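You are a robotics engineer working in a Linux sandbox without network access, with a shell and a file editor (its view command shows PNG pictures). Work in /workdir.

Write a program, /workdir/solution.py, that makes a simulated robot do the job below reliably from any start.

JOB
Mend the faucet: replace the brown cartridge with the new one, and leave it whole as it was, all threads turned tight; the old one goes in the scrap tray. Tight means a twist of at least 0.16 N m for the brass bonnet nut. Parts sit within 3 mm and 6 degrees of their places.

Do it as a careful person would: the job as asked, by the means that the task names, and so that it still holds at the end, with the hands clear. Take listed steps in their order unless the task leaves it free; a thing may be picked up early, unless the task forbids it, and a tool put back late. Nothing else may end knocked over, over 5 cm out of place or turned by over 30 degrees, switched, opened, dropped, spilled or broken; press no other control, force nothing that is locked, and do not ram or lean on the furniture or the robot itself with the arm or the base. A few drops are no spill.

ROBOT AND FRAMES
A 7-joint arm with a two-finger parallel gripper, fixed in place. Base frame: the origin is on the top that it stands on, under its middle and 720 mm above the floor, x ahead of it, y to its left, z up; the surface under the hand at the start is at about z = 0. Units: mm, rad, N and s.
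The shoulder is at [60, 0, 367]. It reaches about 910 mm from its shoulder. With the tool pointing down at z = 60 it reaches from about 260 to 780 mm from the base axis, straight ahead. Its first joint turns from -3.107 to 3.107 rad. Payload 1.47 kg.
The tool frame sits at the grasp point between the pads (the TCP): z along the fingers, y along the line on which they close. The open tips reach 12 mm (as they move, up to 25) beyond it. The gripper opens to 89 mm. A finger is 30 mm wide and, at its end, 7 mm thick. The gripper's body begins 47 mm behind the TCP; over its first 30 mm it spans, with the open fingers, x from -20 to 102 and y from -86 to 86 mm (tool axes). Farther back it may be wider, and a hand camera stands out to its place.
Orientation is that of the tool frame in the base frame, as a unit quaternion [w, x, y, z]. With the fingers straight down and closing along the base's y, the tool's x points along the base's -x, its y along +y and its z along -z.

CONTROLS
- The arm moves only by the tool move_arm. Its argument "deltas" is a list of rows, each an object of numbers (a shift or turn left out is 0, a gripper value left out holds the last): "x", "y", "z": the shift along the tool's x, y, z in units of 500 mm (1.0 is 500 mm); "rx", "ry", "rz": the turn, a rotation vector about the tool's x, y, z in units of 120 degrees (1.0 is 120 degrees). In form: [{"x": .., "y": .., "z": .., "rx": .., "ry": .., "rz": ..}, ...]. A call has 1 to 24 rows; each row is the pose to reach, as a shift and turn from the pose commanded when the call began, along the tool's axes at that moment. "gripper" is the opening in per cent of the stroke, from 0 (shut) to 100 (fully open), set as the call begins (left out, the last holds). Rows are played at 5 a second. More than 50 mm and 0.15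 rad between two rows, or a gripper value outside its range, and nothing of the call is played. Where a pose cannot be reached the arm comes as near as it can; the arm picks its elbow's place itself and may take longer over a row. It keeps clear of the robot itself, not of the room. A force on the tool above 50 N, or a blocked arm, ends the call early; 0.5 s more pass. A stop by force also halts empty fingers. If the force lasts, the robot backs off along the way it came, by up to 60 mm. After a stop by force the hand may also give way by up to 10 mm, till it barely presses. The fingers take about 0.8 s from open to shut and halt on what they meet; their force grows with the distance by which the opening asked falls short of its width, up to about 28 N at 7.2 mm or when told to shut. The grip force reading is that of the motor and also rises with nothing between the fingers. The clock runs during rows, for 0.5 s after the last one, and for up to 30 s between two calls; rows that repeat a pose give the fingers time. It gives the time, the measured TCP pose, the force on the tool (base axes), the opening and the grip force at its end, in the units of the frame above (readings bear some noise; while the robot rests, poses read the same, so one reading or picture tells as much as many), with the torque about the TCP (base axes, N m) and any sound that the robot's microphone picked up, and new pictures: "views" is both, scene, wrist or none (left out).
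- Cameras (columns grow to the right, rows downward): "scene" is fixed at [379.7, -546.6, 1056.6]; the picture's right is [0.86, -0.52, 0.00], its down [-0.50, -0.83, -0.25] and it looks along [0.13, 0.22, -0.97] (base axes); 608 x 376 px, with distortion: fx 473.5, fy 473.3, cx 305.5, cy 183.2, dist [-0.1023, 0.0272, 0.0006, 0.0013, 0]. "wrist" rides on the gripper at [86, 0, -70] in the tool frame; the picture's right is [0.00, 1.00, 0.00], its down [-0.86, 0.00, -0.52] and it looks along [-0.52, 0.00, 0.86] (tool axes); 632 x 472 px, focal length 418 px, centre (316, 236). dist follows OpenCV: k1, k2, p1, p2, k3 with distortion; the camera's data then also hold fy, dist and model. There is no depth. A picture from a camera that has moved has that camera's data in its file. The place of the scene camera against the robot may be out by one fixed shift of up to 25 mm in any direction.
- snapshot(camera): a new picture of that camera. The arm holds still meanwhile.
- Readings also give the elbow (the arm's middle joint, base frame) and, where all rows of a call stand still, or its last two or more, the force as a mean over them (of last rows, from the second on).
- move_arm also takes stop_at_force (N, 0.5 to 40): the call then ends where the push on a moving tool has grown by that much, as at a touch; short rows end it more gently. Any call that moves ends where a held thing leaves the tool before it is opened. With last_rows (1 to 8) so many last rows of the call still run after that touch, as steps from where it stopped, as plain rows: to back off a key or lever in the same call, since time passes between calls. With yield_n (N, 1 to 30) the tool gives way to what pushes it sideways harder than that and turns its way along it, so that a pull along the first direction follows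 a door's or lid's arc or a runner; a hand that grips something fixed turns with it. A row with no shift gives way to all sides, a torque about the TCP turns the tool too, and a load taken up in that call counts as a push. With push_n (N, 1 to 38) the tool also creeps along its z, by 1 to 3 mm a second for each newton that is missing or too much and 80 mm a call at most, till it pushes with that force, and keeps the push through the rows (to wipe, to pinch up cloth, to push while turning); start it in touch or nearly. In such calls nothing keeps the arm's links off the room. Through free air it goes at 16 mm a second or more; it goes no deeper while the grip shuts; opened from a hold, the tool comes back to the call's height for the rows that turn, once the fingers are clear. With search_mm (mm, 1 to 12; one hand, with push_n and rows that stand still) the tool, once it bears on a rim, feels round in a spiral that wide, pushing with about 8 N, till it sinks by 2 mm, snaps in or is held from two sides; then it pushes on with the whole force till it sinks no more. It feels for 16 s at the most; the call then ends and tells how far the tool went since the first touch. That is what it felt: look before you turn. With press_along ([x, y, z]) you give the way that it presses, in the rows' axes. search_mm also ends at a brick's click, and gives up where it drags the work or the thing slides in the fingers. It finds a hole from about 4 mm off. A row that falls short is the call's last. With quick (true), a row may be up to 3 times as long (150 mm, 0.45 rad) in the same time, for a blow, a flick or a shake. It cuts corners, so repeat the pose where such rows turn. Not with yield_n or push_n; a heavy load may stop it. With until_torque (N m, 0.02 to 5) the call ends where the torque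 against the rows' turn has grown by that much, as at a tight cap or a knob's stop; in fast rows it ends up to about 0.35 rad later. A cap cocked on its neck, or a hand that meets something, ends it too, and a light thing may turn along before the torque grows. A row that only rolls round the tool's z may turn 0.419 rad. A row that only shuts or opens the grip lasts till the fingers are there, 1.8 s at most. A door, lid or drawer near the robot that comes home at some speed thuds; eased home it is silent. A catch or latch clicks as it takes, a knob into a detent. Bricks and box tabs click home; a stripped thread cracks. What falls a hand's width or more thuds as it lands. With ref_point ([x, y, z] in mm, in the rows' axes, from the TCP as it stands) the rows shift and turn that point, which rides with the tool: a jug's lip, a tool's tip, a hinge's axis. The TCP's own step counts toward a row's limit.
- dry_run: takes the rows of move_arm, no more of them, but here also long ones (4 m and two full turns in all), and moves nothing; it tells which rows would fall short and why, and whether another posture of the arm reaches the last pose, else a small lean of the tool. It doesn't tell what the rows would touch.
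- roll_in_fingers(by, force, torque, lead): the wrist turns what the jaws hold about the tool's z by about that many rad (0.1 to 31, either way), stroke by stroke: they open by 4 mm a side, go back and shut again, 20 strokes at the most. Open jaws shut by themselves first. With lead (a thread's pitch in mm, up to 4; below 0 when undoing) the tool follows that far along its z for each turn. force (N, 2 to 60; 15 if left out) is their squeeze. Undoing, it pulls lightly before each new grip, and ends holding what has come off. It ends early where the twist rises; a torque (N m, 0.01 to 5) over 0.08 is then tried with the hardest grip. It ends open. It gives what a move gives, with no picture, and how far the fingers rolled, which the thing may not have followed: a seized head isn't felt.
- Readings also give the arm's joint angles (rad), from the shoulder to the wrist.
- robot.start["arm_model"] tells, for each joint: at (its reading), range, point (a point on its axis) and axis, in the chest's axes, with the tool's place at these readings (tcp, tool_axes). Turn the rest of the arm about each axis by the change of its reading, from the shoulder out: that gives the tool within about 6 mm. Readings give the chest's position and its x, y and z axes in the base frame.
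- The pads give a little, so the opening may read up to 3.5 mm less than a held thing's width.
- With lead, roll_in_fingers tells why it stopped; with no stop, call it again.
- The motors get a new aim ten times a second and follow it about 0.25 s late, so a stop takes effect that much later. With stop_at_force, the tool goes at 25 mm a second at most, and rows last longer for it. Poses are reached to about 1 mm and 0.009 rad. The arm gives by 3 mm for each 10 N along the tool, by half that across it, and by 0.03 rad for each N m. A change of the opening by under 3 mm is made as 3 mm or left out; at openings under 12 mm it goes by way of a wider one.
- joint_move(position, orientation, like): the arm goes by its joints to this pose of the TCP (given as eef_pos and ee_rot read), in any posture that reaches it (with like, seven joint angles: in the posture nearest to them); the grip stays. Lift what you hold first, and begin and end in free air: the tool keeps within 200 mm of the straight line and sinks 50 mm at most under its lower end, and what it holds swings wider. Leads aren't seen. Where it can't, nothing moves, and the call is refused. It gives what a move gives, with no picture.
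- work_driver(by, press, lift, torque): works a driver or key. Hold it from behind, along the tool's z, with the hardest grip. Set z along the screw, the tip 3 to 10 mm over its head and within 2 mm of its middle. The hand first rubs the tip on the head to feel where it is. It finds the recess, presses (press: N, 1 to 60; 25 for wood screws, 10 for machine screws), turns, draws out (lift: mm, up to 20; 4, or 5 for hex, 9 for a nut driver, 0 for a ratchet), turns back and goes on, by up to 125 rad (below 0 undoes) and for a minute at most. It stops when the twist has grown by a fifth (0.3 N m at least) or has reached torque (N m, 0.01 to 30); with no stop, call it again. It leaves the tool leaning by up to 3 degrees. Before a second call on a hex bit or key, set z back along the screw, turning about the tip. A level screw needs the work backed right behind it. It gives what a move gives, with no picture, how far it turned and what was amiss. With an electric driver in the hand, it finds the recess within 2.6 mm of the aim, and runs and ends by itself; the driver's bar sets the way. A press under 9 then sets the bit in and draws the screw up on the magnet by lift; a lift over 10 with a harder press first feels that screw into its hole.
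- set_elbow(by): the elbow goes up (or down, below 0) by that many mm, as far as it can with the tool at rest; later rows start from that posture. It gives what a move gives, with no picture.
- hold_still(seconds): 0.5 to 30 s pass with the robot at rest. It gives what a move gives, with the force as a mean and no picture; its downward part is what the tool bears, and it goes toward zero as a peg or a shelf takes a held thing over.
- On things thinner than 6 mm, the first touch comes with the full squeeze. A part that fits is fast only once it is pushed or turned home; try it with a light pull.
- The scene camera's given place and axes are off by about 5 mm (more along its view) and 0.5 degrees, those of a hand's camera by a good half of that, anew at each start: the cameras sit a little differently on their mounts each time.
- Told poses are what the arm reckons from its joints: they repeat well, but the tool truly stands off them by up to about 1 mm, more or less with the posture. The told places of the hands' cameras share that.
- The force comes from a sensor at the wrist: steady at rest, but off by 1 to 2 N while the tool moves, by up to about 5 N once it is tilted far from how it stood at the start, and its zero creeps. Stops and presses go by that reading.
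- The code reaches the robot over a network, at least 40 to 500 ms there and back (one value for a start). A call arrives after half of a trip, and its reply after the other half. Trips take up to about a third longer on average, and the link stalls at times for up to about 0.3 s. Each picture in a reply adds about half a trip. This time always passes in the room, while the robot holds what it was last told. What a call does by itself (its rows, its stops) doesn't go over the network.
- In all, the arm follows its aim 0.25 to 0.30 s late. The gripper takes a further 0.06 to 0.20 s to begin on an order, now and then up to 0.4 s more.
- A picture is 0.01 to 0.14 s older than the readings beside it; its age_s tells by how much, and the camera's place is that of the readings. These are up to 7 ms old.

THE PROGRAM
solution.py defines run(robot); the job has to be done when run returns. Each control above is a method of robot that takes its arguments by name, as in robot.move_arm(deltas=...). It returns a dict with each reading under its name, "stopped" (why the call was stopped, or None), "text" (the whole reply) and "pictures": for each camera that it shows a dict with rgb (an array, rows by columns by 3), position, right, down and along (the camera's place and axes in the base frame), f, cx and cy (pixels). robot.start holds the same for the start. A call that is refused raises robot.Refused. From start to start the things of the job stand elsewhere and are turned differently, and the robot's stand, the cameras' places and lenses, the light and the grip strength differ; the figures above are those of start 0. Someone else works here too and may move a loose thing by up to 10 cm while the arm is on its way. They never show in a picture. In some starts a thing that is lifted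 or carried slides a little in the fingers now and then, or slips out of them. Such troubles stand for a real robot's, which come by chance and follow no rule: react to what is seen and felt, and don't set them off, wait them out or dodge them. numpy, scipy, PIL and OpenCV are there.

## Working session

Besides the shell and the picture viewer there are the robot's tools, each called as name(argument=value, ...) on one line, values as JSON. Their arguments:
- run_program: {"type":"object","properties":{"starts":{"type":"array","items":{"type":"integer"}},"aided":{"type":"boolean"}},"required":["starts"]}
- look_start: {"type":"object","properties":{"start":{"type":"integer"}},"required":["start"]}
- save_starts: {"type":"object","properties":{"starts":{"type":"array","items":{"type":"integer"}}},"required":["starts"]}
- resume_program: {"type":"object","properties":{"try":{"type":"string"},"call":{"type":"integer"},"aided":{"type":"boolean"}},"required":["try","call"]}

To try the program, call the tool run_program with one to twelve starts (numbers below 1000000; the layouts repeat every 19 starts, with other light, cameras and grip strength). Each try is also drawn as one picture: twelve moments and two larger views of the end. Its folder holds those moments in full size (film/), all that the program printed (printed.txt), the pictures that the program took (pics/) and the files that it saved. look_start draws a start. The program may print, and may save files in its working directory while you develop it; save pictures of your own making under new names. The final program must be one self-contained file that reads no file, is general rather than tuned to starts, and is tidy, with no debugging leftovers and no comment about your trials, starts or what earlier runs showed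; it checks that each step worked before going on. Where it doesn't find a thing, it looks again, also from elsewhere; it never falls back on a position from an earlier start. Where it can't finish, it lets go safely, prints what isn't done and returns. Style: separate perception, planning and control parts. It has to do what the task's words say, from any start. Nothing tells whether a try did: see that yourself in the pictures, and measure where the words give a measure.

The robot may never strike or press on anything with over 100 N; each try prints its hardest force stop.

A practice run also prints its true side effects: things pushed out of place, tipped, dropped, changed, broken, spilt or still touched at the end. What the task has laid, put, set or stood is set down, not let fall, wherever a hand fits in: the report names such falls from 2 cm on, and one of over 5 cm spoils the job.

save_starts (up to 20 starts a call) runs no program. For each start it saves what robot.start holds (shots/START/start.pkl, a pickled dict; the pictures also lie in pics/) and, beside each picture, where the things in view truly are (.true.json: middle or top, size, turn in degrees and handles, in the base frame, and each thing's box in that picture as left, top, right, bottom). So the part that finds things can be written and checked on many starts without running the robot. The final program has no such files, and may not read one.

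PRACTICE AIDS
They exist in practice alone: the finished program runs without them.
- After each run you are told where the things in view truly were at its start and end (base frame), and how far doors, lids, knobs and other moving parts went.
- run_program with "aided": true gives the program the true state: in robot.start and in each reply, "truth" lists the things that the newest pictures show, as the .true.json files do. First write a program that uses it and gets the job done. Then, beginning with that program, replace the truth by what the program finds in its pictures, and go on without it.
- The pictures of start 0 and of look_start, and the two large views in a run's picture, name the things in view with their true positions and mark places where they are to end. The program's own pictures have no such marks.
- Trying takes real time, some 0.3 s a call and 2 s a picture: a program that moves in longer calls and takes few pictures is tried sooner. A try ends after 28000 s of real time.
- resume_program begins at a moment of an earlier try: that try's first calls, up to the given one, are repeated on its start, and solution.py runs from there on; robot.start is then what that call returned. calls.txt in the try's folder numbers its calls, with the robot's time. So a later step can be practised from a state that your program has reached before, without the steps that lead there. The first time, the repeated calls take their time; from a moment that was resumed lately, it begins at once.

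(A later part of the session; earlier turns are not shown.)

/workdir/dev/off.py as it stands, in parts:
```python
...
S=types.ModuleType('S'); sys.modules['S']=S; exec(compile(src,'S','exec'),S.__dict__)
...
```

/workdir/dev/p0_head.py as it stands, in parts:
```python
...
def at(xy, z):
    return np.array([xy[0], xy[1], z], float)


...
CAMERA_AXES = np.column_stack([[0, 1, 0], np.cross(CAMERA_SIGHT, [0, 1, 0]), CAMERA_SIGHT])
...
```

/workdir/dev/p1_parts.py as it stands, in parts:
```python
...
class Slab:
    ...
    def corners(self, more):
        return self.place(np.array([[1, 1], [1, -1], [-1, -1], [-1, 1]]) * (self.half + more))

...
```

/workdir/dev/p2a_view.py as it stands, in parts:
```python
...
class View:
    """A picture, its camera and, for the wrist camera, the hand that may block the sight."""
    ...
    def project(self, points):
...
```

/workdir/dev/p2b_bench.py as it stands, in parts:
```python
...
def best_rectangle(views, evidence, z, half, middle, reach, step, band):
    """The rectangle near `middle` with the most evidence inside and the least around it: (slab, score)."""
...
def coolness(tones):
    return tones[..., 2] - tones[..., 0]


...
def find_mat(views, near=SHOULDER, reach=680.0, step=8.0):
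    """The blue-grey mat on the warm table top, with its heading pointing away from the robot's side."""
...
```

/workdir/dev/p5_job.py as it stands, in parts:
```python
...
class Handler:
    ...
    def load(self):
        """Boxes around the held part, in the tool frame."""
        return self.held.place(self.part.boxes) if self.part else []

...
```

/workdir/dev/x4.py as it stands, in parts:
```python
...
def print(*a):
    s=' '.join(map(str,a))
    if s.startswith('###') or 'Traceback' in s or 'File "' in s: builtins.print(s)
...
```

```bash
cd /workdir/dev; cat p0_head.py p2a_view.py p2d_parts.py; cat w.py b.sh k.sh; ls ../runs/045_start214/pics | head -50
```

```text
"""Replace the cartridge of a faucet: take the stack apart, swap the cartridge, build it up again."""
import copy
import itertools
import math
from contextlib import suppress
from dataclasses import dataclass, replace
from functools import cached_property

import cv2
import numpy as np
from scipy.optimize import least_squares
from scipy.spatial.transform import Rotation

# ======================================================================================
# Geometry helpers (mm, rad, base frame unless said otherwise)
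# ======================================================================================

UP = np.array([0.0, 0.0, 1.0])


def unit(v):
    v = np.asarray(v, float)
    return v / np.maximum(np.linalg.norm(v, axis=-1, keepdims=True), 1e-9)


def wrap(angle):
    return (angle + math.pi) % (2 * math.pi) - math.pi


def at(xy, z):
    return np.array([xy[0], xy[1], z], float)


def toward(heading):
    return np.array([math.cos(heading), math.sin(heading)])


def heading_of(v):
    return math.atan2(v[1], v[0])


def spin(vector):
    return Rotation.from_rotvec(vector).as_matrix()


def apart(a, b):
    return float(np.hypot(a[0] - b[0], a[1] - b[1]))


def hand_axes(heading, lean=0.0, bank=0.0):
    """Fingers down, the camera's side toward `heading`; `lean` swings the tips to that side, `bank` to its left."""
    c, s = math.cos(heading), math.sin(heading)
    return np.array([[c, s, 0], [s, -c, 0], [0, 0, -1.0]]) @ spin([0, lean, 0]) @ spin([bank, 0, 0])


def heading_and_lean(axes):
    heading = math.atan2(axes[0, 1], -axes[1, 1])
    return heading, math.atan2(axes[2, 0], -axes[2, 2])


# ======================================================================================
# The robot's dimensions
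# ======================================================================================

SHOULDER = np.array([60.0, 0.0, 367.0])
FULL_STRETCH = 640.0        # from the shoulder to the wrist, with the elbow still a little bent
UPPER_ARM, FOREARM = 297.7, 351.2
FOREARM_KINK = 0.2225       # between the forearm's line and the axis about which it rolls
HAND_LENGTH = 247.0         # from the wrist to the TCP
ROLL_LIMIT = 2.6
UPPER_ARM_LIMIT = 1.45      # with its third joint beyond this, the arm swings its elbow out and down as it stretches
EASY_POSTURE = (-0.06, 0.0, 1.8, 0.0, 1.4, 0.0)     # joints 2 to 7, with the hand pointing down
EASY_Z = 430.0                                      # and the TCP's height then
FULL_OPENING = 88.8
FINGER_HALF = 15.0          # half a finger's width
CAMERA_PLACE = np.array([86.26, 0.0, -70.0])
CAMERA_SIGHT = unit([-0.5173, 0.0, 0.8558])
CAMERA_AXES = np.column_stack([[0, 1, 0], np.cross(CAMERA_SIGHT, [0, 1, 0]), CAMERA_SIGHT])
TOP_DOWN_LEAN = 0.545       # the hand's lean at which its camera looks straight down
SIDE_GIVE = 0.27            # mm by which hand and arm give sideways for each N


def tip_reach(opening):
    """How far the finger tips stand beyond the TCP."""
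    return float(np.interp(opening, [0, 15, 25, 35, 45, 55, 70, 89], [24.3, 25.2, 25.3, 24.6, 23.6, 21.8, 18.7, 12.3]))


def bearing(xy):
    return heading_of(np.asarray(xy)[:2] - SHOULDER[:2])


def radius(xy):
    return apart(xy, SHOULDER)



# ======================================================================================
# Perception: pictures
# ======================================================================================

def sample(image, pixels):
    """Interpolated values of an image at pixel places of any shape."""
    flat = np.asarray(pixels, np.float32).reshape(-1, 2)
    padded = np.zeros((-(-len(flat) // 1024) * 1024, 2), np.float32)
    padded[:len(flat)] = flat
    values = cv2.remap(image, padded.reshape(-1, 1024, 2), None, cv2.INTER_LINEAR, borderMode=cv2.BORDER_REPLICATE)
    return values.reshape(len(padded), -1)[:len(flat)].reshape(pixels.shape[:-1] + image.shape[2:])


def finger_boxes(opening):
    """Opposite corners of boxes around the fingers, in the tool frame."""
    tip = tip_reach(opening)
    return np.array([[[-wide, side * (opening / 2 + 0.3), -70.0], [wide, side * (opening / 2 + out), ahead]]
                     for side in (-1, 1) for out, ahead, wide in ((10.0, tip + 1.5, 17.0), (45.0, tip - 14.0, 20.0))])


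class View:
    """A picture, its camera and, for the wrist camera, the hand that may block the sight."""

    def __init__(self, picture, hand=None, mounting=np.zeros(6)):
        self.rgb = np.asarray(picture["rgb"], np.float32)
        self.told_place = np.array(picture["position"], float)
        self.told_axes = np.column_stack([picture["right"], picture["down"], picture["along"]])
        self.focal = np.array([picture["f"], picture.get("fy", picture["f"])], float)
        self.centre = np.array([picture["cx"], picture["cy"]], float)
        self.distortion = picture.get("dist")
        self.size = np.array(self.rgb.shape[1::-1])
        self.hand = hand
        self.blinds = [(Pose(*hand[:2]), box) for box in finger_boxes(hand[2])] if hand else []
        self.mount(mounting)

    def past(self, boxes, frame=None):
        """The same view less what some boxes hide. Their corners count in `frame`, or else in the tool frame."""
        view = copy.copy(self)
        view.blinds = self.blinds + [(frame or Pose(*self.hand[:2]), box) for box in boxes]
        return view

    def without_rims(self, slabs):
        """The same view with the upper and lower edges of some known slabs wiped out."""
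        view, keep = copy.copy(self), np.ones(self.rgb.shape[:2], np.float32)
        for slab, z in ((slab, z) for slab in slabs for z in (MAT_Z + 2.0, slab.top)):
            pixels = self.project(np.array([at(corner, z) for corner in slab.corners(-1.5)])).round().astype(np.int32)
            cv2.polylines(keep, [pixels], True, 0.0, int(np.clip(7.0 * self.scale(at(slab.middle, z)), 3, 25)))
        view.grain = self.grain * keep[..., None]
        return view

    def mount(self, mounting):
        """Correct the told camera pose by a shift and a turn in the camera's own axes."""
        self.place = self.told_place + self.told_axes @ mounting[:3]
        self.axes = self.told_axes @ spin(mounting[3:])

    def project(self, points):
        local = (points - self.place) @ self.axes
        flat = local[..., :2] / np.maximum(local[..., 2:], 1.0)
        if self.distortion is not None:
            k1, k2, p1, p2, k3 = self.distortion
            x, y = np.clip(flat[..., 0], -1.5, 1.5), np.clip(flat[..., 1], -1.5, 1.5)
            r2 = x * x + y * y
            gain = 1 + r2 * (k1 + r2 * (k2 + r2 * k3))
            flat = np.stack([x * gain + 2 * p1 * x * y + p2 * (r2 + 2 * x * x),
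                             y * gain + 2 * p2 * x * y + p1 * (r2 + 2 * y * y)], axis=-1)
        return flat * self.focal + self.centre

    def on_level(self, pixel, z):
        """The point at a height that a pixel of the wrist camera shows."""
        ray = self.axes @ np.append((np.asarray(pixel) - self.centre) / self.focal, 1.0)
        return self.place + ray * (z - self.place[2]) / min(ray[2], -0.05)

    def scale(self, point):
        """Pixels per mm at a point."""
        return self.focal[0] / max((point - self.place) @ self.axes[:, 2], 1.0)

    def shows(self, points):
        pixels = self.project(points)
        seen = np.all((pixels > 3) & (pixels < self.size - 4), axis=-1) & ((points - self.place) @ self.axes[:, 2] > 20)
        for frame, box in self.blinds:
            eye, rays = (self.place - frame.foot) @ frame.axes, (points - self.place) @ frame.axes
            rays = np.where(np.abs(rays) < 1e-6, 1e-6, rays)
            a, b = (box.min(axis=0) - eye) / rays, (box.max(axis=0) - eye) / rays
            enter, leave = np.minimum(a, b).max(axis=-1), np.maximum(a, b).min(axis=-1)
            seen &= np.maximum(enter, 0.0) >= np.minimum(leave, 1.0)
        return seen

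    @cached_property
    def tones(self):
        """Logarithms of the colours, in which shade is a mere offset."""
        return np.log(cv2.GaussianBlur(self.rgb, (0, 0), 0.7) + 14.0)

    @cached_property
    def hues(self):
        """Red and blue against green."""
        return np.ascontiguousarray(self.tones[..., [0, 2]] - self.tones[..., [1]])

    @cached_property
    def slopes(self):
        """Gradients of brightness and hue along columns and rows, in units of a clear edge."""
        smooth = cv2.GaussianBlur(self.rgb, (0, 0), 0.7)
        grey = smooth.mean(axis=2)
        layers = np.dstack([grey, 1.5 * cv2.GaussianBlur(smooth[..., [0, 2]] - smooth[..., [1]], (0, 0), 0.6)])
        level = cv2.GaussianBlur(grey, (0, 0), 6.0)[..., None] + 25.0
        gx, gy = (cv2.Sobel(layers, cv2.CV_32F, dx, 1 - dx) / (8 * level) for dx in (1, 0))
        clear = 0.010 + 2.0 * float(np.median(np.sqrt((gx * gx + gy * gy).sum(axis=2))))
        return gx / clear, gy / clear

    @cached_property
    def grain(self):
        """The direction of the edges as a double-angle vector, whose length nears 1 on a clear edge."""
        gx, gy = self.slopes
        xx, yy, xy = (gx * gx).sum(axis=2), (gy * gy).sum(axis=2), (gx * gy).sum(axis=2)
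        return np.dstack([xx - yy, 2 * xy]) / (xx + yy + 1.0)[..., None]

    def normals(self, points, tangents):
        along = unit(self.project(points + 0.2 * tangents) - self.project(points))
        return np.stack([-along[..., 1], along[..., 0]], axis=-1)

    def agreement(self, pixels, normals):
        """Near 1 where the picture has an edge with that normal, near 0 on plain ground or in clutter."""
        x, y = normals[..., 0], normals[..., 1]
        return (sample(self.grain, pixels) * np.stack([x * x - y * y, 2 * x * y], axis=-1)).sum(axis=-1)

    def nearest_edges(self, pixels, normals, reach):
        """For each pixel the way along its normal to the likeliest edge, and a weight for that."""
        steps = np.arange(-reach - 1.0, reach + 1.01, 0.5)
        line = pixels[:, None] + steps[:, None] * normals[:, None]
        gx, gy = (sample(slope, line) for slope in self.slopes)
        strength = np.linalg.norm(gx * normals[:, None, :1] + gy * normals[:, None, 1:], axis=-1)
        before, here, after = strength[:, :-4], strength[:, 2:-2], strength[:, 4:]
        peak = (here >= strength[:, 1:-3]) & (here >= strength[:, 3:-1])
        merit = peak * here / (here + 2.0) * np.exp(-0.5 * (steps[2:-2] / reach) ** 2)
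        row, best = np.arange(len(pixels)), merit.argmax(axis=1)
        a, b, c = before[row, best], here[row, best], after[row, best]
        offsets = steps[2:-2][best] + np.clip(0.5 * (c - a) / np.maximum(2 * b - a - c, 1e-3), -0.5, 0.5)
        weights = np.maximum(self.agreement(pixels + offsets[:, None] * normals, normals), 0) * (merit[row, best] > 0)
        return offsets, weights


# ======================================================================================
# Perception: the parts
# ======================================================================================

def colour_masks(hues):
    red, blue = hues[..., 0], hues[..., 1]
    return {"red": (red > 0.42) & (red > -0.9 * blue), "brass": (blue < -0.5) & (red < -0.9 * blue), "blue": blue - red > 0.42}


def has_colour(part, pose, view):
    """Whether the picture has the part's colour where the part would be."""
    angles = np.arange(12) * math.pi / 6
    points = pose.place(np.array([at((outer - 2.0) * toward(angle), z) for _, outer, low, high in part.shape.tubes[:2]
                                  for z in np.linspace(low, high, 5)[1:4] for angle in angles]))
    shares = {name: mask.mean() for name, mask in colour_masks(sample(view.hues, view.project(points))).items()}
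    if part.colour != "plain":
        return shares[part.colour] > 0.2
    return shares["red"] < 0.3 and shares["blue"] < 0.3 and (part is OLD or shares["brass"] < 0.5)


def settle(shape, guess, view, reach, long):
    """The best fit among the poses that rest as a guessed one does."""
    shifts = level_grid(reach, 1.2 / view.scale(guess.foot))
    tries = [slide_onto(shape, guess.turned(turn * UP, 0.0), view, shifts) for turn in 0.06 * np.arange(-4 * long, 4 * long + 1)]
    return refine(shape, max(tries, key=lambda pair: pair[1])[0], [view], [2, 2, 0, 0, 0, 0.05 * long])


def find_resting(part, guess, view, either_way):
    """A part near the pose in which it is thought to rest, or None. With `either_way`, its ends may be swapped."""
    reach, long = 12.0 if either_way else 8.0, lengthwise(part, guess) is not None
    if either_way and part in (NUT, DOME, LEVER):
        swapped = guess.turned(math.pi * (UP if guess.quarters == 1 and part is not LEVER else guess.front), part.height / 2)
        guess = max((guess, swapped), key=lambda way: sum(evidence(shape, settle(shape, way, view, reach, long), view)
                                                          for shape in (part.shape, replace(part.shape, lit=()))))
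    pose = settle(part.shape, guess, view, reach, long)
    return pose if match(part.shape, pose, view) > GOOD_MATCH and has_colour(part, pose, view) else None


def find_propped(part, guess, view):
    """A part near a level pose that is in fact a little tilted, as when it rests on an edge; or None."""
    shape, long = replace(part.shape, lit=()), lengthwise(part, guess)
    tilted = [guess.turned(at(0.2 * toward((long or 0.0) + turn), 0.0), part.height / 2) for turn in np.arange(4) * math.pi / 2]
    fits = [refine(shape, settle(shape, pose, view, 12.0, long is not None), [view], [3, 3, 5, 0.07, 0.07, 0.05],
                   pivot=part.height / 2) for pose in tilted]
    pose = max(fits, key=lambda fit: match(shape, fit, view))
    score = min(match(shape, pose, view), match(part.shape, pose, view))
    return pose if score > 0.5 and has_colour(part, pose, view) else None


def find_on_axis(part, seat, view, rise, sway):
    """A part on the faucet's axis, at most `rise` above its seat and `sway` beside it: (pose, match)."""
    shifts = level_grid(sway, 0.5)[:, None] + np.arange(0.0, rise + 0.1, 0.5)[:, None] * UP
    shape = CARTRIDGE.above(COLLAR_Z + 2.0 - seat.foot[2]) if part.shape is CARTRIDGE else part.shape
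    pose, _ = slide_onto(shape, seat, view, shifts.reshape(-1, 3))
    side, up = (2.0 * (sway > 0), 2.0 * (rise > 0))
    lever = 0.05 * (part is LEVER)
    pose = refine(shape, pose, [view], [side, side, up, lever / 5, lever, lever], seat.axes, pivot=0.5 * part.height)
    return pose, match(shape, pose, view) * has_colour(part, pose, view)


def find_stem(seat, view, hidden_below):
    """The seated cartridge, which may lean in its socket, from what shows of it above a height; or None."""
    shape = CARTRIDGE.above(hidden_below - seat.foot[2])
    points, tangents = outline(shape, seat, view)
    leans = level_grid(0.09, 0.005)
    scores = view.agreement(view.project(points + leans[:, None] * (points[:, 2:] - SOCKET_Z)), view.normals(points, tangents))
    pose = seat.turned(np.cross(UP, leans[scores.mean(axis=1).argmax()]), SOCKET_Z - seat.foot[2])
    pose = refine(shape, pose, [view], [0.5, 0.5, 0, 0.003, 0.003, 0], pivot=60.0, reaches=(2.0, 1.5, 1.5))
    return pose if match(shape, pose, view) > 0.45 else None


def centre_in_hand(part, pose, view):
    """A part that was just gripped at a known height."""
    shifts = grid(view.hand[1][:, 1], np.cross(view.hand[1][:, 1], UP), (1.5, 4.0), 0.3)
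    pose, _ = slide_onto(part.shape, pose, view, shifts)
    pose = refine(part.shape, pose, [view], [1, 1, 0, 0, 0, 0.03 * (part is LEVER)], reaches=(3.0, 2.0, 1.5, 1.5))
    return pose, match(part.shape, pose, view)


def follow_in_hand(part, pose, view):
    """A held part that may have slid down or swung between the pads: (pose, match)."""
    place, axes, opening = view.hand
    pivot = float(np.clip((place + (tip_reach(opening) - 8.0) * axes[:, 2] - pose.foot) @ pose.up, 0, part.height))
    slides = np.arange(-4.0, part.height - part.tip_height + 4.0, 0.4)[:, None] * -UP
    tries = []
    for swing in np.arange(-0.36, 0.361, 0.04):
        found, score = slide_onto(part.shape, pose.turned(swing * axes[:, 1], pivot), view, slides)
        tries.append((score - 0.15 * abs(swing), found))
    frame = np.column_stack([np.cross(axes[:, 1], UP), axes[:, 1], UP])
    found = refine(part.shape, max(tries, key=lambda pair: pair[0])[1], [view], [0.02, 0.1, 3, 0, 0.05, 0], frame, pivot)
    same, other = match(part.shape, pose, view), match(part.shape, found, view)
    return (pose, same) if same > other - 0.06 else (found, other)


def resting_poses(part, xy, floor):
    """The ways in which a part can rest on a level surface, with its middle over `xy`."""
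    turns = [spin(turn * UP) for turn in np.arange(0.0, 2 * math.pi, 0.15)]
    if part is LEVER:
        ways = [turn @ spin([roll, 0, 0]) for turn in turns for roll in np.arange(4) * math.pi / 2]
    else:
        ways = [np.eye(3)]
        if part in (NUT, DOME):
            ways.append(spin([math.pi, 0, 0]))
        if part not in (RING, WASHER):
            ways += [turn @ spin([0, math.pi / 2, 0]) for turn in turns]
    return [at_rest(part, axes, xy, floor) for axes in ways]


def likely_places(part, view):
    """Pixels where there are edges in all directions and, for a coloured part, its colour."""
    size = 0.3 * part.width * view.scale(view.on_level(view.centre, MAT_Z))
    clutter = cv2.GaussianBlur(np.linalg.norm(view.grain, axis=2), (0, 0), size)
    clutter -= np.linalg.norm(cv2.GaussianBlur(view.grain, (0, 0), size), axis=2)
    if part.colour != "plain":
        clutter *= np.sqrt(cv2.GaussianBlur(colour_masks(view.hues)[part.colour].astype(np.float32), (0, 0), size))
    window = np.ones((2 * int(1.5 * size) + 1,) * 2)
    rows, columns = np.nonzero((clutter >= cv2.dilate(clutter, window)) & (clutter > 0.04))
    return [np.array([c, r], float) for r, c in sorted(zip(rows, columns), key=lambda cell: -clutter[cell])]


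def search(part, view, bench, expected=GOOD_MATCH):
    """A part anywhere in a picture, standing or fallen; None if it is not seen."""
    view, fits = view.without_rims([bench.plate, bench.tray]), []

    def possible(pose):
        return (view.shows(pose.place(part.boxes)).mean() > 0.8 and has_colour(part, pose, view)
                and bench.may_show(part, pose.point(part.height / 2), view.place))

    def certain(pose):
        return evidence(part.shape, pose, view, expected) > 4.0 and (part is NEW or weakest_match(part.shape, pose, view) > 0.3)

    places = [view.on_level(pixel, MAT_Z + 0.4 * part.height) for pixel in likely_places(part, view)]
    for place in [place for place in places if bench.may_show(part, place, view.place)][:16]:
        shifts = level_grid(8.0 + 0.25 * part.height, 1.5 / view.scale(place))
        tries = [slide_onto(part.shape, pose, view, shifts) for pose in resting_poses(part, place, bench.floor(place) + 0.5)]
        fits += [refine(part.shape, pose, [view], [3, 3, 0, 0, 0, 0.1], pivot=part.height / 2)
                 for pose, _ in sorted(tries, key=lambda pair: -pair[1])[:4]]
    fits = sorted(filter(possible, fits), key=lambda pose: -evidence(part.shape, pose, view, expected))
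    propped = (find_propped(part, pose, view) for pose in fits[:3] if bench.astride(part, pose))
    return next(filter(certain, itertools.chain(fits, filter(None, propped))), None)


import pickle, sys, traceback, time
np.set_printoptions(precision=2,suppress=True,linewidth=220)
LOG=open('log.txt','w')
def stack():
    f=sys._getframe(2); out=[]; part=None
    while f:
        s=f.f_locals.get('self')
        if isinstance(s,Handler):
            out.append(f.f_code.co_name)
            if isinstance(f.f_locals.get('part'),Part): part=f.f_locals['part'].name
        f=f.f_back
    return (part or '')+'/'+'.'.join(n for n in out[::-1] if n not in('attempt',))
def tilt_of(o):
    w,x,y,z=o['ee_rot']; return np.round(-57.3*Rotation.from_quat([x,y,z,w]).as_matrix()[:2,2],1).tolist()
class Spy:
    def __init__(s,robot): s.r=robot; s.start=robot.start; s.Refused=robot.Refused; s.n=0; s.tag='start'; s.shots=[]; s.last=robot.start; s.note(robot.start)
    def note(s,o):
        pics={k:{**v,'rgb':cv2.imencode('.png',v['rgb'])[1]} for k,v in o['pictures'].items()}
        s.shots.append(dict(tag=s.tag,call=s.n,pictures=pics,truth=o.get('truth'),**{k:s.last.get(k) for k in('eef_pos','ee_rot','width')}))
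        if o.get('truth'):
            LOG.write('     truth '+' | '.join(f"{t['name'].split()[-1] if 'cartr' not in t['name'] else t['name'].split()[0]} {t['centre']} y{t['yaw']} t{t['tilt']}" for t in o['truth'] if 'centre' in t and 'tilt' in t and any(k in t['name'] for k in('lever','dome','ring','nut','washer','cartridge','body')))+'\n')
    def __getattr__(s,name):
        def f(**k):
            s.tag=stack()
            o=getattr(s.r,name)(**k); s.n+=1
            if 'eef_pos' in o:
                s.last=o
                ex=[l for l in o['text'].split('\n') if not l.startswith('joints allow') and l.split(':')[0] not in ('stops so far','hardest press of base, trunk or arm so far','time','eef_pos','ee_rot','contact_force','moment','width','grasp_force','joint angles','elbow','chest position','chest axes','mean force')]
                LOG.write(f"{s.n} {s.tag} {name[:4]}{len(k.get('deltas',''))} { {a:round(b,2) if isinstance(b,float) else b for a,b in k.items() if not isinstance(b,list)} or ''} t{o['time']} p{o['eef_pos']} F{o['contact_force']} w{o['width']} q7 {o['joint angles'][6]}{' q56 '+str(o['joint angles'][4:6]) if abs(o['joint angles'][4])>1 else ''} Z{tilt_of(o)} M{o['moment']} E{o['elbow'][2]:.0f} J{[round(q,2) for q in o['joint angles'][:6]]} {ex or ''}\n")
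            else: LOG.write(f"{s.n} {s.tag} {name} shot {len(s.shots)}\n")
            if o.get('pictures'): s.note(o)
            LOG.flush()
            return o
        return f
    def save(s): pickle.dump(s.shots,open('shots.pkl','wb'))
def show(x):
    if isinstance(x,Pose): return f"Pose({x.foot} h{math.degrees(heading_of(x.front)):.1f} up{x.up*57.3})"
    if isinstance(x,Slab): return f"Slab({x.middle} h{math.degrees(x.heading):.2f})"
    if isinstance(x,Part): return x.name
    if isinstance(x,Grip): return f"Grip({x.place} {np.array(heading_and_lean(x.axes))} {x.square})"
    if isinstance(x,(tuple,list)): return '('+', '.join(show(y) for y in x if not isinstance(y,(View,Bench)))+')'
    if isinstance(x,np.ndarray): return str(np.array(heading_and_lean(x))) if x.shape==(3,3) else str(x).replace('\n','')
    if isinstance(x,(float,np.floating)): return f"{x:.2f}"
    return str(x)[:60]
def traced(fn,args=True):
    def g(*a,**k):
        t=time.process_time(); r=fn(*a,**k)
        LOG.write(f"     > {fn.__name__}{show(a) if args else ''} = {show(r)} [{time.process_time()-t:.1f}s]\n"); return r
    return g
for _n in 'find_propped find_resting follow_plate find_on_axis find_stem centre_in_hand follow_in_hand search shows_tray'.split(): globals()[_n]=traced(globals()[_n])
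for _n in 'find_mat find_plate find_tray next_peck calibrate'.split(): globals()[_n]=traced(globals()[_n],False)
for _n in 'choose_grip choose_spot choose_tray_spot'.split(): setattr(Bench,_n,traced(getattr(Bench,_n),False))
_init=Mishap.__init__
def _said(self,*a): _init(self,*a); LOG.write(f"!!! MISHAP {a}\n")
Mishap.__init__=_said
_attempt=Repair.attempt
def dump(r):
    b=r.bench; nm=lambda d:{p.name:v for p,v in d.items()}
    return dict(mounting=r.arm.mounting,bias=r.arm.bias,looks=r.arm.looks,aim=r.arm.aim,aim_axes=r.arm.aim_axes,last_seen=nm(r.last_seen),
      slabs={k:vars(getattr(b,k)) for k in('mat','plate','tray')},stack=[p.name for p in b.stack],loose={k:vars(v) for k,v in nm(b.loose).items()},
      axis_on_plate=b.axis_on_plate,stem=vars(b.stem_on_plate),facing=b.facing)
STATES={}
def attempt(self,step,part=None):
    if self.bench:
        STATES[self.robot.n]=(step.__name__,part and part.name,copy.deepcopy(dump(self))); pickle.dump(STATES,open('states.pkl','wb'))
    return _attempt(self,step,part)
Repair.attempt=attempt
def restore(robot,path,call):
    d=pickle.load(open(path,'rb'))[call][2]; P={p.name:p for p in(LEVER,DOME,RING,NUT,WASHER,OLD,NEW)}
    r=Repair(robot); a=r.arm; a.mounting,a.bias,a.looks=d['mounting'],d['bias'],d['looks']; a.read(robot.start); a.aim,a.aim_axes=d['aim'],d['aim_axes']
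    b=r.bench=Bench(*(Slab(**d['slabs'][k]) for k in('mat','plate','tray'))); b.stack=[P[n] for n in d['stack']]; b.loose={P[n]:Pose(**v) for n,v in d['loose'].items()}
    b.axis_on_plate,b.stem_on_plate,b.facing=d['axis_on_plate'],Pose(**d['stem']),d['facing']; r.last_seen={P[n]:v for n,v in d['last_seen'].items()}
    return r
_run=run
def run(robot):
    spy=Spy(robot)
    try: _run(spy)
    except Exception: print(traceback.format_exc()[-1200:]); LOG.write(traceback.format_exc())
    finally: spy.save(); LOG.flush()

#!/bin/bash
cd /workdir/dev; ./mk.sh p0_head.py p1_parts.py p2a_view.py p2b_bench.py p2c_fit.py p2d_parts.py p3_plan.py p4_arm.py p5_job.py p6_job.py "$@"
python -m py_compile ../solution.py && wc -l ../solution.py
#!/bin/bash
# k.sh run from to truthkey : key lines only
awk -v a=$2 -v b=$3 -v k="$4" '/^[0-9]/{n=$1} n<a||n>b{next} /snapshot shot/{shot=$NF} /truth/{m=split($0,t,"|"); for(i=1;i<=m;i++) if(t[i]~k && t[i]!=last){last=t[i]; print n" T" t[i]}; next} /###|MISHAP|> search|> find_resting|> find_propped|> choose_|heard|short|limit at/{print n" s"shot" "$0}' /workdir/runs/$1/log.txt | grep -v "set_0" | sed -E "s/ +/ /g; s/\[ /[/g; s/\.0([],])/\1/g; s/([0-9])\.[0-9]{2}([] ])/\1\2/g; s/ \[[0-9]+\.[0-9]s\]//; s/M\[[^]]*\]//; s/find_resting\([a-z ]+, Pose\([^)]*\), (True|False)\)/rest/" | cut -c1-${5:-150}
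000_scene.json
000_scene.png
000_wrist.json
000_wrist.png
001_scene.json
001_scene.png
003_wrist.json
003_wrist.png
006_wrist.json
006_wrist.png
009_wrist.json
009_wrist.png
012_wrist.json
012_wrist.png
014_wrist.json
014_wrist.png
017_wrist.json
017_wrist.png
019_wrist.json
019_wrist.png
022_wrist.json
022_wrist.png
025_wrist.json
025_wrist.png
027_wrist.json
027_wrist.png
030_wrist.json
030_wrist.png
032_wrist.json
032_wrist.png
035_wrist.json
035_wrist.png
037_wrist.json
037_wrist.png
039_wrist.json
039_wrist.png
042_wrist.json
042_wrist.png
044_wrist.json
044_wrist.png
047_wrist.json
047_wrist.png
050_wrist.json
050_wrist.png
052_wrist.json
052_wrist.png
055_wrist.json
055_wrist.png
058_wrist.json
058_wrist.png
```

```bash
cd /workdir/dev; cat crop.py; python - <<'E'
import cv2,glob,numpy as np
fs=sorted(glob.glob('../runs/045_start214/pics/*_wrist.png'))[1:13]
ims=[cv2.resize(cv2.imread(f),(474,354)) for f in fs]
for i,f in zip(ims,fs): cv2.putText(i,f.split('/')[-1][:3],(5,20),0,0.7,(0,0,255),2)
cv2.imwrite('/tmp/m.png',np.vstack([np.hstack(ims[k:k+4]) for k in (0,4,8)]))
E
```

```text
"""crop.py key run:shot ... -> /tmp/m.png crops about the true place"""
from off import *
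KEY={'lever':'lever','dome':'dome','ring':'ring','nut':'nut','washer':'washer','old':'brown','new':'new c'}
def true(run,i,key):
    for j in range(i,-1,-1):
        for t in shots(run)[j].get('truth') or []:
            if KEY[key] in t['name']: return t
def mounting(run):
    st=pickle.load(open(f'/workdir/runs/{run}/states.pkl','rb')); return st[max(st)][2]['mounting']
def crop(run,i,key,size=70,out=300,draw=None):
    v=view(run,i,mounting(run)); c=np.array(true(run,i,key)['centre'],float); px=v.project(c); h=size*v.scale(c)
    M=np.array([[out/(2*h),0,out/2-px[0]*out/(2*h)],[0,out/(2*h),out/2-px[1]*out/(2*h)]])
    im=cv2.warpAffine(v.rgb[...,::-1].astype(np.uint8),M,(out,out),flags=cv2.INTER_CUBIC)
    if draw:
        for q in v.project(S.outline(draw[0],draw[1],v,3.0)[0]): cv2.circle(im,tuple(int(x) for x in M@[*q,1]),1,(0,255,0),-1)
    cv2.putText(im,f'{run[:3]}_{run[9:]}:{i}',(3,12),0,0.4,(0,0,255)); return im
def sheet(ims,n=4):
    ims=ims+[0*ims[0]]*(-len(ims)%n); cv2.imwrite('/tmp/m.png',np.vstack([np.hstack(ims[i:i+n]) for i in range(0,len(ims),n)]))
if __name__=='__main__':
    sheet([crop(a.split(':')[1],int(a.split(':')[2]),a.split(':')[0]) for a in sys.argv[1:]])
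```

View /tmp/m.png

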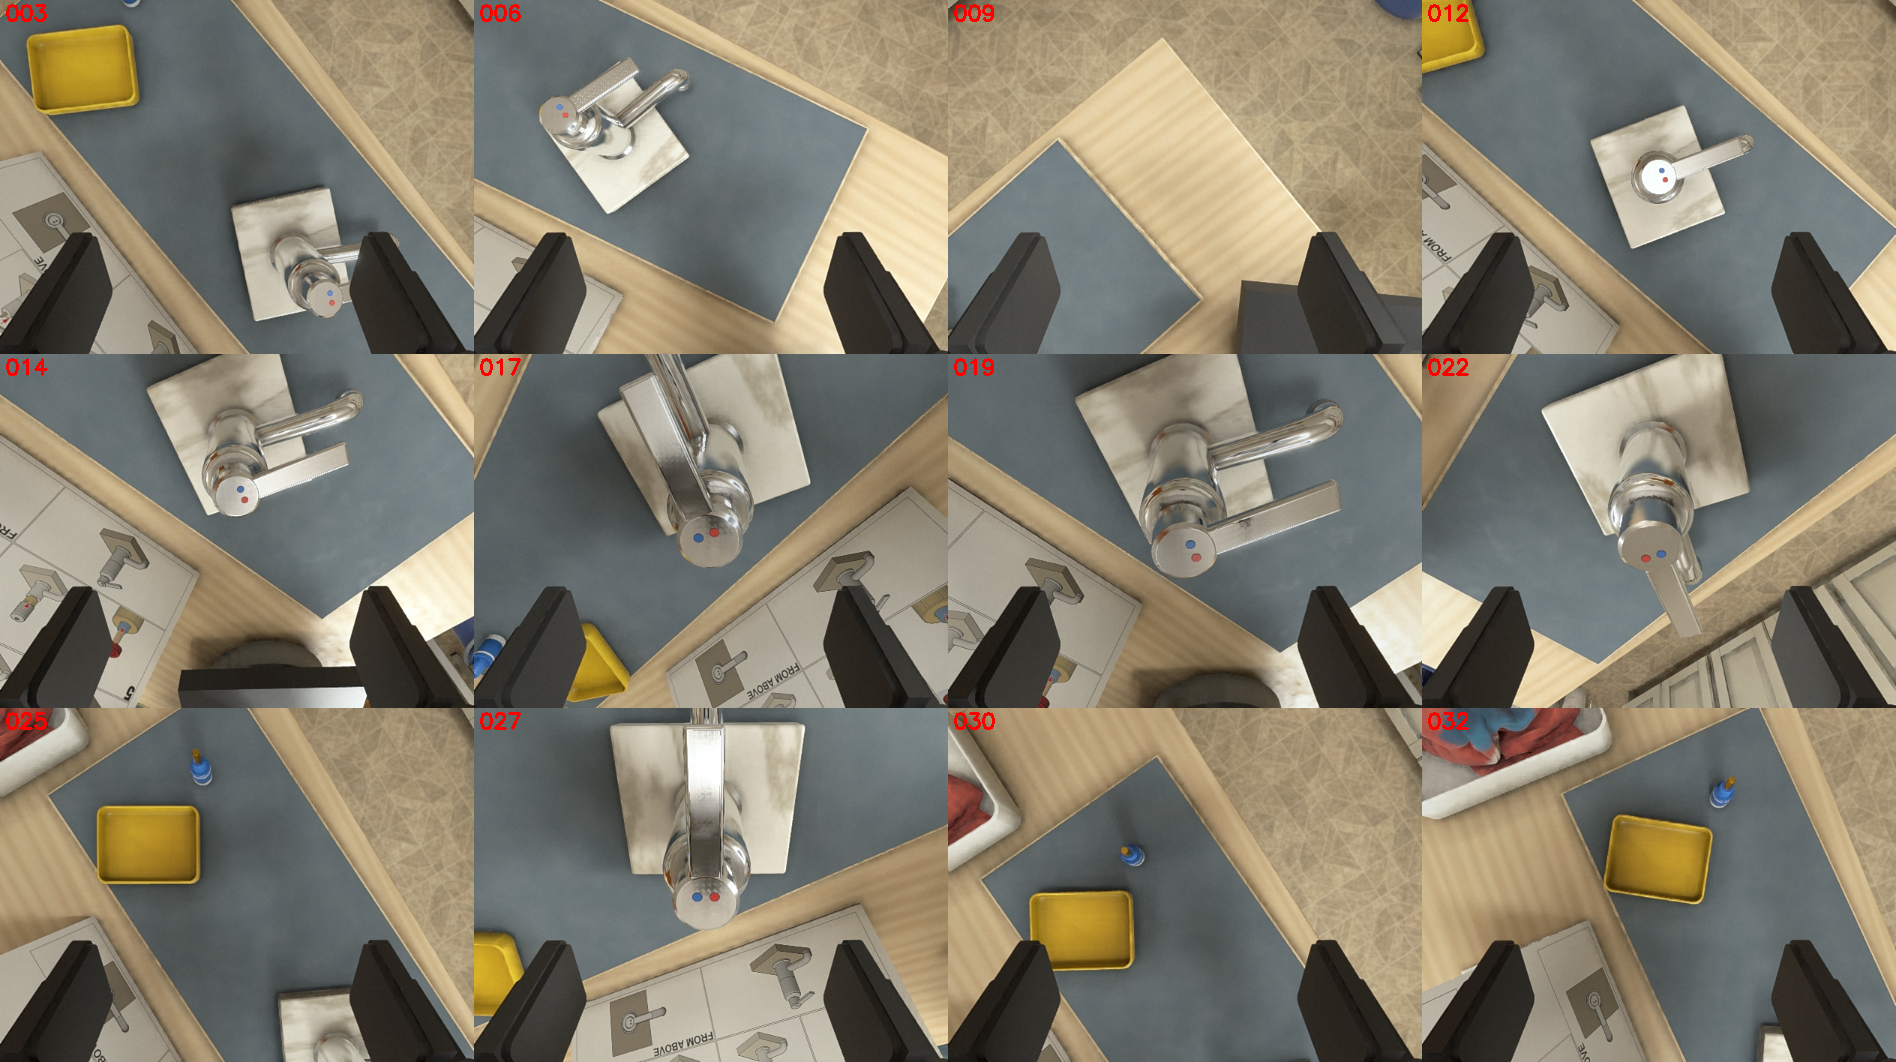

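```bash
cd /workdir/dev; cat p2b_bench.py; cat off.py; cat ../runs/045_start214/pics/003_wrist.json
```

```text
# ======================================================================================
# Perception: the mat, the faucet's plate and the tray
# ======================================================================================

def level_map(views, z, middle, extent, step):
    """The colours on a level square around a point, as a list of (tones, seen) for each view."""
    ticks = np.arange(-extent, extent + 1e-6, step)
    x, y = np.meshgrid(middle[0] + ticks, middle[1] + ticks)
    points = np.dstack([x, y, np.full_like(x, z)])
    return [(sample(view.tones, view.project(points)), view.shows(points)) for view in views]


def best_rectangle(views, evidence, z, half, middle, reach, step, band):
    """The rectangle near `middle` with the most evidence inside and the least around it: (slab, score)."""
    layers = level_map(views, z, middle, step * math.ceil((reach + np.linalg.norm(half + band)) / step), step)
    votes = sum(np.clip(evidence(tones), -1, 1) * seen for tones, seen in layers)
    votes = (votes / np.maximum(sum(seen.astype(int) for _, seen in layers), 1)).astype(np.float32)
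    centre = (len(votes) - 1) / 2
    inner, outer = (tuple(2 * int(round(h / step)) + 1 for h in half + more) for more in (0.0, band))
    allowed = (np.hypot(*(np.indices(votes.shape) - centre)) * step <= reach).astype(np.uint8)
    best = (None, -math.inf)
    for degrees in np.arange(0.0, 180.0, 2.0):
        turned = cv2.warpAffine(votes, cv2.getRotationMatrix2D((centre, centre), degrees, 1.0), votes.shape)
        within, around = (cv2.boxFilter(turned, -1, size, normalize=False, borderType=cv2.BORDER_CONSTANT)
                          for size in (inner, outer))
        score = (within / np.prod(inner) - (around - within) / (np.prod(outer) - np.prod(inner))) / 2
        _, top, _, cell = cv2.minMaxLoc(score, allowed)
        if top > best[1]:
            slab = Slab(np.array(middle[:2], float), math.radians(degrees), half, z)
            slab.middle = slab.place((np.array(cell) - centre) * step)
            best = (slab, top)
    return best


def coolness(tones):
    return tones[..., 2] - tones[..., 0]


def yellowness(tones):
    return tones[..., 1] - tones[..., 2]


def find_mat(views, near=SHOULDER, reach=680.0, step=8.0):
    """The blue-grey mat on the warm table top, with its heading pointing away from the robot's side."""
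    tries = [best_rectangle(views, lambda tones: (coolness(tones) - limit) / 0.1, MAT_Z, MAT_HALF, near, reach, step, 32.0)
             for limit in (-0.3, -0.2, -0.1, 0.0, 0.1)]
    mat, score = max(tries, key=lambda pair: pair[1])
    if score < 0.45:
        return None
    if mat.local(SHOULDER)[0] > 0:
        mat.heading = wrap(mat.heading + math.pi)
    pose = refine(MAT, mat.pose, views, [4, 4, 0, 0, 0, 0.02], reaches=(8.0, 6.0, 4.0))
    return mat.at_pose(pose)


def find_tray(views, near, reach):
    tray, score = best_rectangle(views, lambda tones: (yellowness(tones) - 0.75) / 0.15,
                                 TRAY_RIM_Z - 4.0, TRAY_HALF, near, reach, 3.0, 15.0)
    tray.top = TRAY_RIM_Z
    return tray if score > 0.55 else None


def shows_tray(view, tray):
    """Whether the picture is yellow along the inside of the tray's rim, and not along its outside."""
    shares = []
    for corners in (tray.corners(-14.0), tray.corners(14.0)):
        loop = np.array([at(xy, TRAY_RIM_Z) for xy in np.vstack(np.linspace(corners, np.roll(corners, 1, axis=0), 14))])
        loop = loop[view.shows(loop)]
        if len(loop) < 8:
            return False
        shares.append(np.mean(yellowness(sample(view.tones, view.project(loop))) > 0.55))
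    return shares[0] > 0.85 and shares[1] < 0.25


def find_plate(views, mat):
    """The marble plate, which is paler than the mat. Its heading may be out by half a turn."""
    points = np.array([at(mat.place(spot[:2]), MAT_Z) for spot in grid([1, 0, 0], [0, 1, 0], MAT_HALF - 30.0, 20.0)])
    shade = np.median(np.concatenate([sample(view.tones, view.project(points))[view.shows(points), 0] for view in views]))
    plate, score = best_rectangle(
        views, lambda tones: np.minimum(tones[..., 0] - shade - 0.35, 0.6 - yellowness(tones)) / 0.1,
        PLATE_Z, PLATE_HALF, mat.middle, 400.0, 3.0, 15.0)
    return plate if score > 0.4 and mat.outside(plate.middle) < 0 else None


def fit_plate(view, pose, reach, spread):
    """The plate near a pose: (pose, shape of its sharp edges), or None if it is not there.

    Where a side shows as a narrow strip, its lower edge helps to find the plate but is too soft to measure by.
    """
    eye = (view.place - pose.foot) @ pose.axes
    middles = np.mean(PLATE.lines, axis=1)
    slants = (unit(middles) @ eye - np.linalg.norm(middles, axis=1)) / eye[2]
    lines = tuple(np.array(line) - 21.0 * UP * (0.0 < slant < 0.2) for line, slant in zip(PLATE.lines, slants))
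    sharp = Shape(lines=tuple(line for line in lines if line[0, 2] == 0.0))
    pose, _ = slide_onto(Shape(lines=lines), pose, view, level_grid(reach, 0.7))
    pose = refine(sharp, pose, [view], spread, reaches=(4.0, 3.0, 2.0, 1.5, 1.5, 1.5))
    return (pose, sharp) if min(match(Shape(lines=lines[first::2]), pose, view) for first in (0, 1)) > 0.5 else None


def follow_plate(view, plate):
    """The plate's exact place near a known one, or None."""
    found = fit_plate(view.past(FAUCET_BOXES, plate.pose), plate.pose, 7.0, [2, 2, 0, 0, 0, 0.03])
    return found and plate.at_pose(found[0])


def spots(layer, centre, reach, size):
    """Peaks of blobs about `size` pixels in radius, strongest first: (strength, pixel)."""
    peaks = cv2.GaussianBlur(layer, (0, 0), 0.6 * size) - cv2.GaussianBlur(layer, (0, 0), 1.5 * size)
    rows, columns = np.nonzero((peaks >= cv2.dilate(peaks, np.ones((5, 5)))) & (peaks > 0.02))
    found = [(float(peaks[r, c]), np.array([c, r], float)) for r, c in zip(rows, columns)
             if apart((c, r), centre) < reach]
    return sorted(found, key=lambda spot: -spot[0])[:25]


def blob_middle(channel, pixel, size):
    """The centre of a dark dot."""
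    for _ in range(3):
        half = int(1.6 * size + 1.5)
        patch = cv2.getRectSubPix(channel, (2 * half + 1, 2 * half + 1), tuple(map(float, pixel)))
        dy, dx = np.indices(patch.shape) - half
        spread = np.hypot(dx, dy)
        dark, light = np.median(patch[spread < 0.5 * size + 0.5]), np.median(patch[np.abs(spread - half + 0.5) < 0.7])
        share = np.clip(2.0 * (light - patch) / max(light - dark, 1.0) - 0.5, 0, 1) * (spread < half - 0.5)
        pixel = pixel + np.array([(share * dx).sum(), (share * dy).sum()]) / max(share.sum(), 1e-6)
    return pixel


def find_dots(view, near, reach):
    """The pixels of the red and the blue dot on the lever, looked for within `reach` mm of a point."""
    scale, centre = view.scale(near), view.project(near)
    size, red, blue = DOT_RADIUS * scale, view.hues[..., 0], view.hues[..., 1] - view.hues[..., 0]
    pairs = [(min(a, b) + 0.2 * (a + b), p, q)
             for a, p in spots(red, centre, reach * scale, size) for b, q in spots(blue, centre, reach * scale, size)
             if abs(apart(view.on_level(p, near[2]), view.on_level(q, near[2])) - apart(*DOTS)) < 0.8 + 1.2 / scale]
    if not pairs:
        return None
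    strength, p, q = max(pairs, key=lambda pair: pair[0])
    if strength < 0.1:
        return None
    green, red = (np.ascontiguousarray(view.rgb[..., i]) for i in (1, 0))
    return np.array([blob_middle(green, p, size), blob_middle(red, q, size)])


@dataclass
class Sighting:
    """The marks that one view shows of the whole faucet."""
    view: View
    dots: np.ndarray        # pixels of the lever's dots
    points: np.ndarray      # points on the plate's edges, in its own frame,
    pixels: np.ndarray      # where those edges are seen,
    normals: np.ndarray     # and the edges' normals, as long as they are sure


def sight_marks(view, plate):
    """A sighting of the faucet, or None if its marks are not all made out."""
    dots = find_dots(view, at(plate.middle, DOTS_Z), 30.0)
    if dots is None:
        return None
    red, blue = (view.on_level(pixel, DOTS_Z) for pixel in dots)
    heading = plate.heading + math.pi * (plate.local(red)[1] > plate.local(blue)[1])
    pose = standing(plate.middle, PLATE_Z, heading)
    clear = view.past(FAUCET_BOXES, pose).past(LEVER.boxes * [1.1, 1.6, 1.0], standing(plate.middle, LEVER.seat_z, heading))
    found = fit_plate(clear, pose, 12.0, [10, 10, 10, 0.02, 0.02, 0.05])
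    if found is None:
        return None
    pose, shape = found
    points, tangents = outline(shape, pose, clear, 10.0)
    pixels, normals = view.project(points), view.normals(points, tangents)
    offsets, weights = view.nearest_edges(pixels, normals, 1.5)
    return Sighting(view, dots, (points - pose.foot) @ pose.axes, pixels + offsets[:, None] * normals, normals * weights[:, None])


def calibrate(sightings, plate):
    """The wrist camera's true mounting, from sightings of the faucet, whose measures are known.

    Gives the mounting, the plate, heading along the spout, and the worst view's error in pixels.
    """
    dots = np.array([sightings[0].view.on_level(pixel, DOTS_Z) for pixel in sightings[0].dots])
    heading = plate.heading + math.pi * (plate.local(dots[0])[1] > plate.local(dots[1])[1])
    guess = np.concatenate([np.zeros(6), dots.ravel(), plate.middle, [PLATE_Z, heading, 1.0]])
    spread = np.array([3, 3, 5, 0.004, 0.004, 0.004, 20, 20, 0.7, 20, 20, 0.7, 20, 20, 0.5, 0.1, 0.004])

    def errors(x, sighting):
        sighting.view.mount(x[:6])
        edges = sighting.view.project(standing(x[12:14], x[14], x[15]).place(x[16] * sighting.points))
        return ((sighting.view.project(x[6:12].reshape(2, 3)) - sighting.dots).ravel(),
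                ((edges - sighting.pixels) * sighting.normals).sum(axis=1))

    def misfit(x):
        pairs = [errors(x, sighting) for sighting in sightings]
        return np.concatenate([(x - guess) / spread] + [np.append(dot / 0.4, edge / 1.2) for dot, edge in pairs])

    x = least_squares(misfit, guess, x_scale=spread, loss="soft_l1", f_scale=1.5).x
    error = max(np.abs(part).mean() for sighting in sightings for part in errors(x, sighting))
    return x[:6], Slab(x[12:14], wrap(x[15]), PLATE_HALF, PLATE_Z), float(error)
"""offline helpers: S = module of the built solution without spy"""
import subprocess,pickle,cv2,numpy as np,math,types,sys
src=''.join(open(f'/workdir/dev/{f}.py').read() for f in 'p0_head p1_parts p2a_view p2b_bench p2c_fit p2d_parts p3_plan p4_arm p5_job p6_job'.split())
S=types.ModuleType('S'); sys.modules['S']=S; exec(compile(src,'S','exec'),S.__dict__)
np.set_printoptions(precision=2,suppress=True,linewidth=200)
P={p.name:p for p in(S.LEVER,S.DOME,S.RING,S.NUT,S.WASHER,S.OLD,S.NEW)}
def bench(run,call):
    d=pickle.load(open(f'/workdir/runs/{run}/states.pkl','rb'))[call][2]
    b=S.Bench(*(S.Slab(**d['slabs'][k]) for k in('mat','plate','tray'))); b.stack=[P[n] for n in d['stack']]; b.loose={P[n]:S.Pose(**v) for n,v in d['loose'].items()}
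    b.axis_on_plate,b.stem_on_plate,b.facing=d['axis_on_plate'],S.Pose(**d['stem']),d['facing']; return b,d
_c={}
def shots(run):
    if run not in _c: _c[run]=pickle.load(open(f'/workdir/runs/{run}/shots.pkl','rb'))
    return _c[run]
def view(run,i,mounting):
    s=shots(run)[i]; pic=dict(s['pictures']['wrist']); pic['rgb']=cv2.imdecode(pic['rgb'],1)
    told=S.View(pic); axes=told.axes@S.CAMERA_AXES.T; place=told.place-axes@S.CAMERA_PLACE
    return S.View(pic,(place,axes,float(s['width'])),mounting)
{"position": [132.0, -562.4, 442.3], "right": [-0.9923, -0.1235, 0.0051], "down": [-0.1235, 0.9923, 0.0], "along": [-0.005, -0.0006, -1.0], "f": 417.7, "cx": 316.0, "cy": 236.0, "age_s": 0.115}
```

View /workdir/runs/045_start214/pics/001_scene.png

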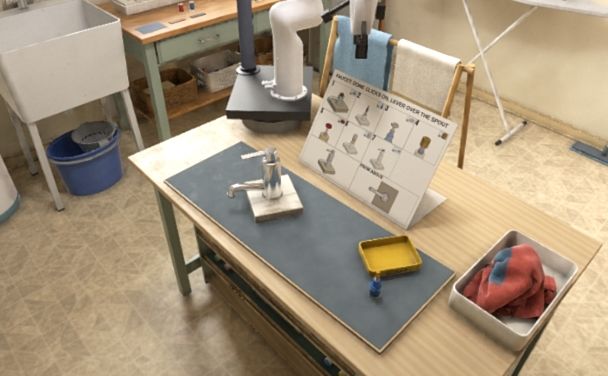

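```bash
cd /workdir/dev; cat > t60.py <<'E'
from off import *
import json,glob
def pic(f):
    d=json.load(open(f.replace('.png','.json'))); d['rgb']=cv2.imread(f)[...,::-1].copy(); return d
def wv(f,w=88.8):
    p=pic(f); told=S.View(p); axes=told.axes@S.CAMERA_AXES.T; return S.View(p,(told.place-axes@S.CAMERA_PLACE,axes,w))
if __name__=='__main__':
    R='../runs/045_start214/pics/'
    v=S.View(pic(R+'001_scene.png'))
    for limit in (-0.4,-0.3,-0.2,-0.1,0,0.1,0.2):
        m,s=S.best_rectangle([v],lambda t:(S.coolness(t)-limit)/0.1,S.MAT_Z,S.MAT_HALF,S.SHOULDER,680.,8.,32.); print(limit,m.middle,round(m.heading,2),round(s,3))
    m=S.find_mat([v]); print(m.middle,m.heading)
    vs=[wv(R+f'{n}_wrist.png') for n in('003','006','009')]
    m2=S.find_mat(vs,m.middle,90.,4.); print(m2 and (m2.middle,m2.heading))
    im=v.rgb[...,::-1].astype(np.uint8).copy()
    for mm,c in((m,(0,0,255)),(m2,(0,255,0))):
        if mm: cv2.polylines(im,[v.project(np.array([S.at(c,12) for c in mm.corners(0)])).round().astype(np.int32)],True,c)
    co=np.clip(128+300*S.coolness(v.tones),0,255).astype(np.uint8)
    cv2.imwrite('/tmp/m.png',cv2.resize(np.hstack([im,np.dstack([co]*3)]),None,fx=1.5,fy=1.5))
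E
python t60.py; cat ../runs/045_start214/pics/001_scene.json; grep -n "MAT_HALF\|MAT =" p1_parts.py
```

```text
-0.4 [-125.33  283.1 ] 0.7 0.349
-0.3 [ 103.22 -531.07] 0.8 0.541
-0.2 [ -55.45 -391.24] 0.84 0.681
-0.1 [ -49.5 -396.6] 0.84 0.656
0 [  93.18 -525.07] 0.84 0.514
0.1 [325.58 625.12] 3.0 0.396
0.2 [-447.25 -368.05] 0.87 0.188
[ -59.71 -386.47] -2.3151912726863912
(array([  -0.3 , -448.87]), -2.3063450458814834)
{"position": [163.3, -1471.5, 880.0], "right": [0.9992, 0.0388, 0.0], "down": [0.0239, -0.6144, -0.7887], "along": [-0.0306, 0.7881, -0.6148], "f": 473.5, "cx": 305.5, "cy": 183.2, "fy": 473.3, "dist": [-0.1023, 0.0272, 0.0006, 0.0013, 0], "model": "radial", "age_s": 0.124}7:MAT_HALF = np.array([150.0, 400.0])
105:MAT = Shape(lines=oblong(MAT_HALF - 5.0, 0.0, 10.0))
```

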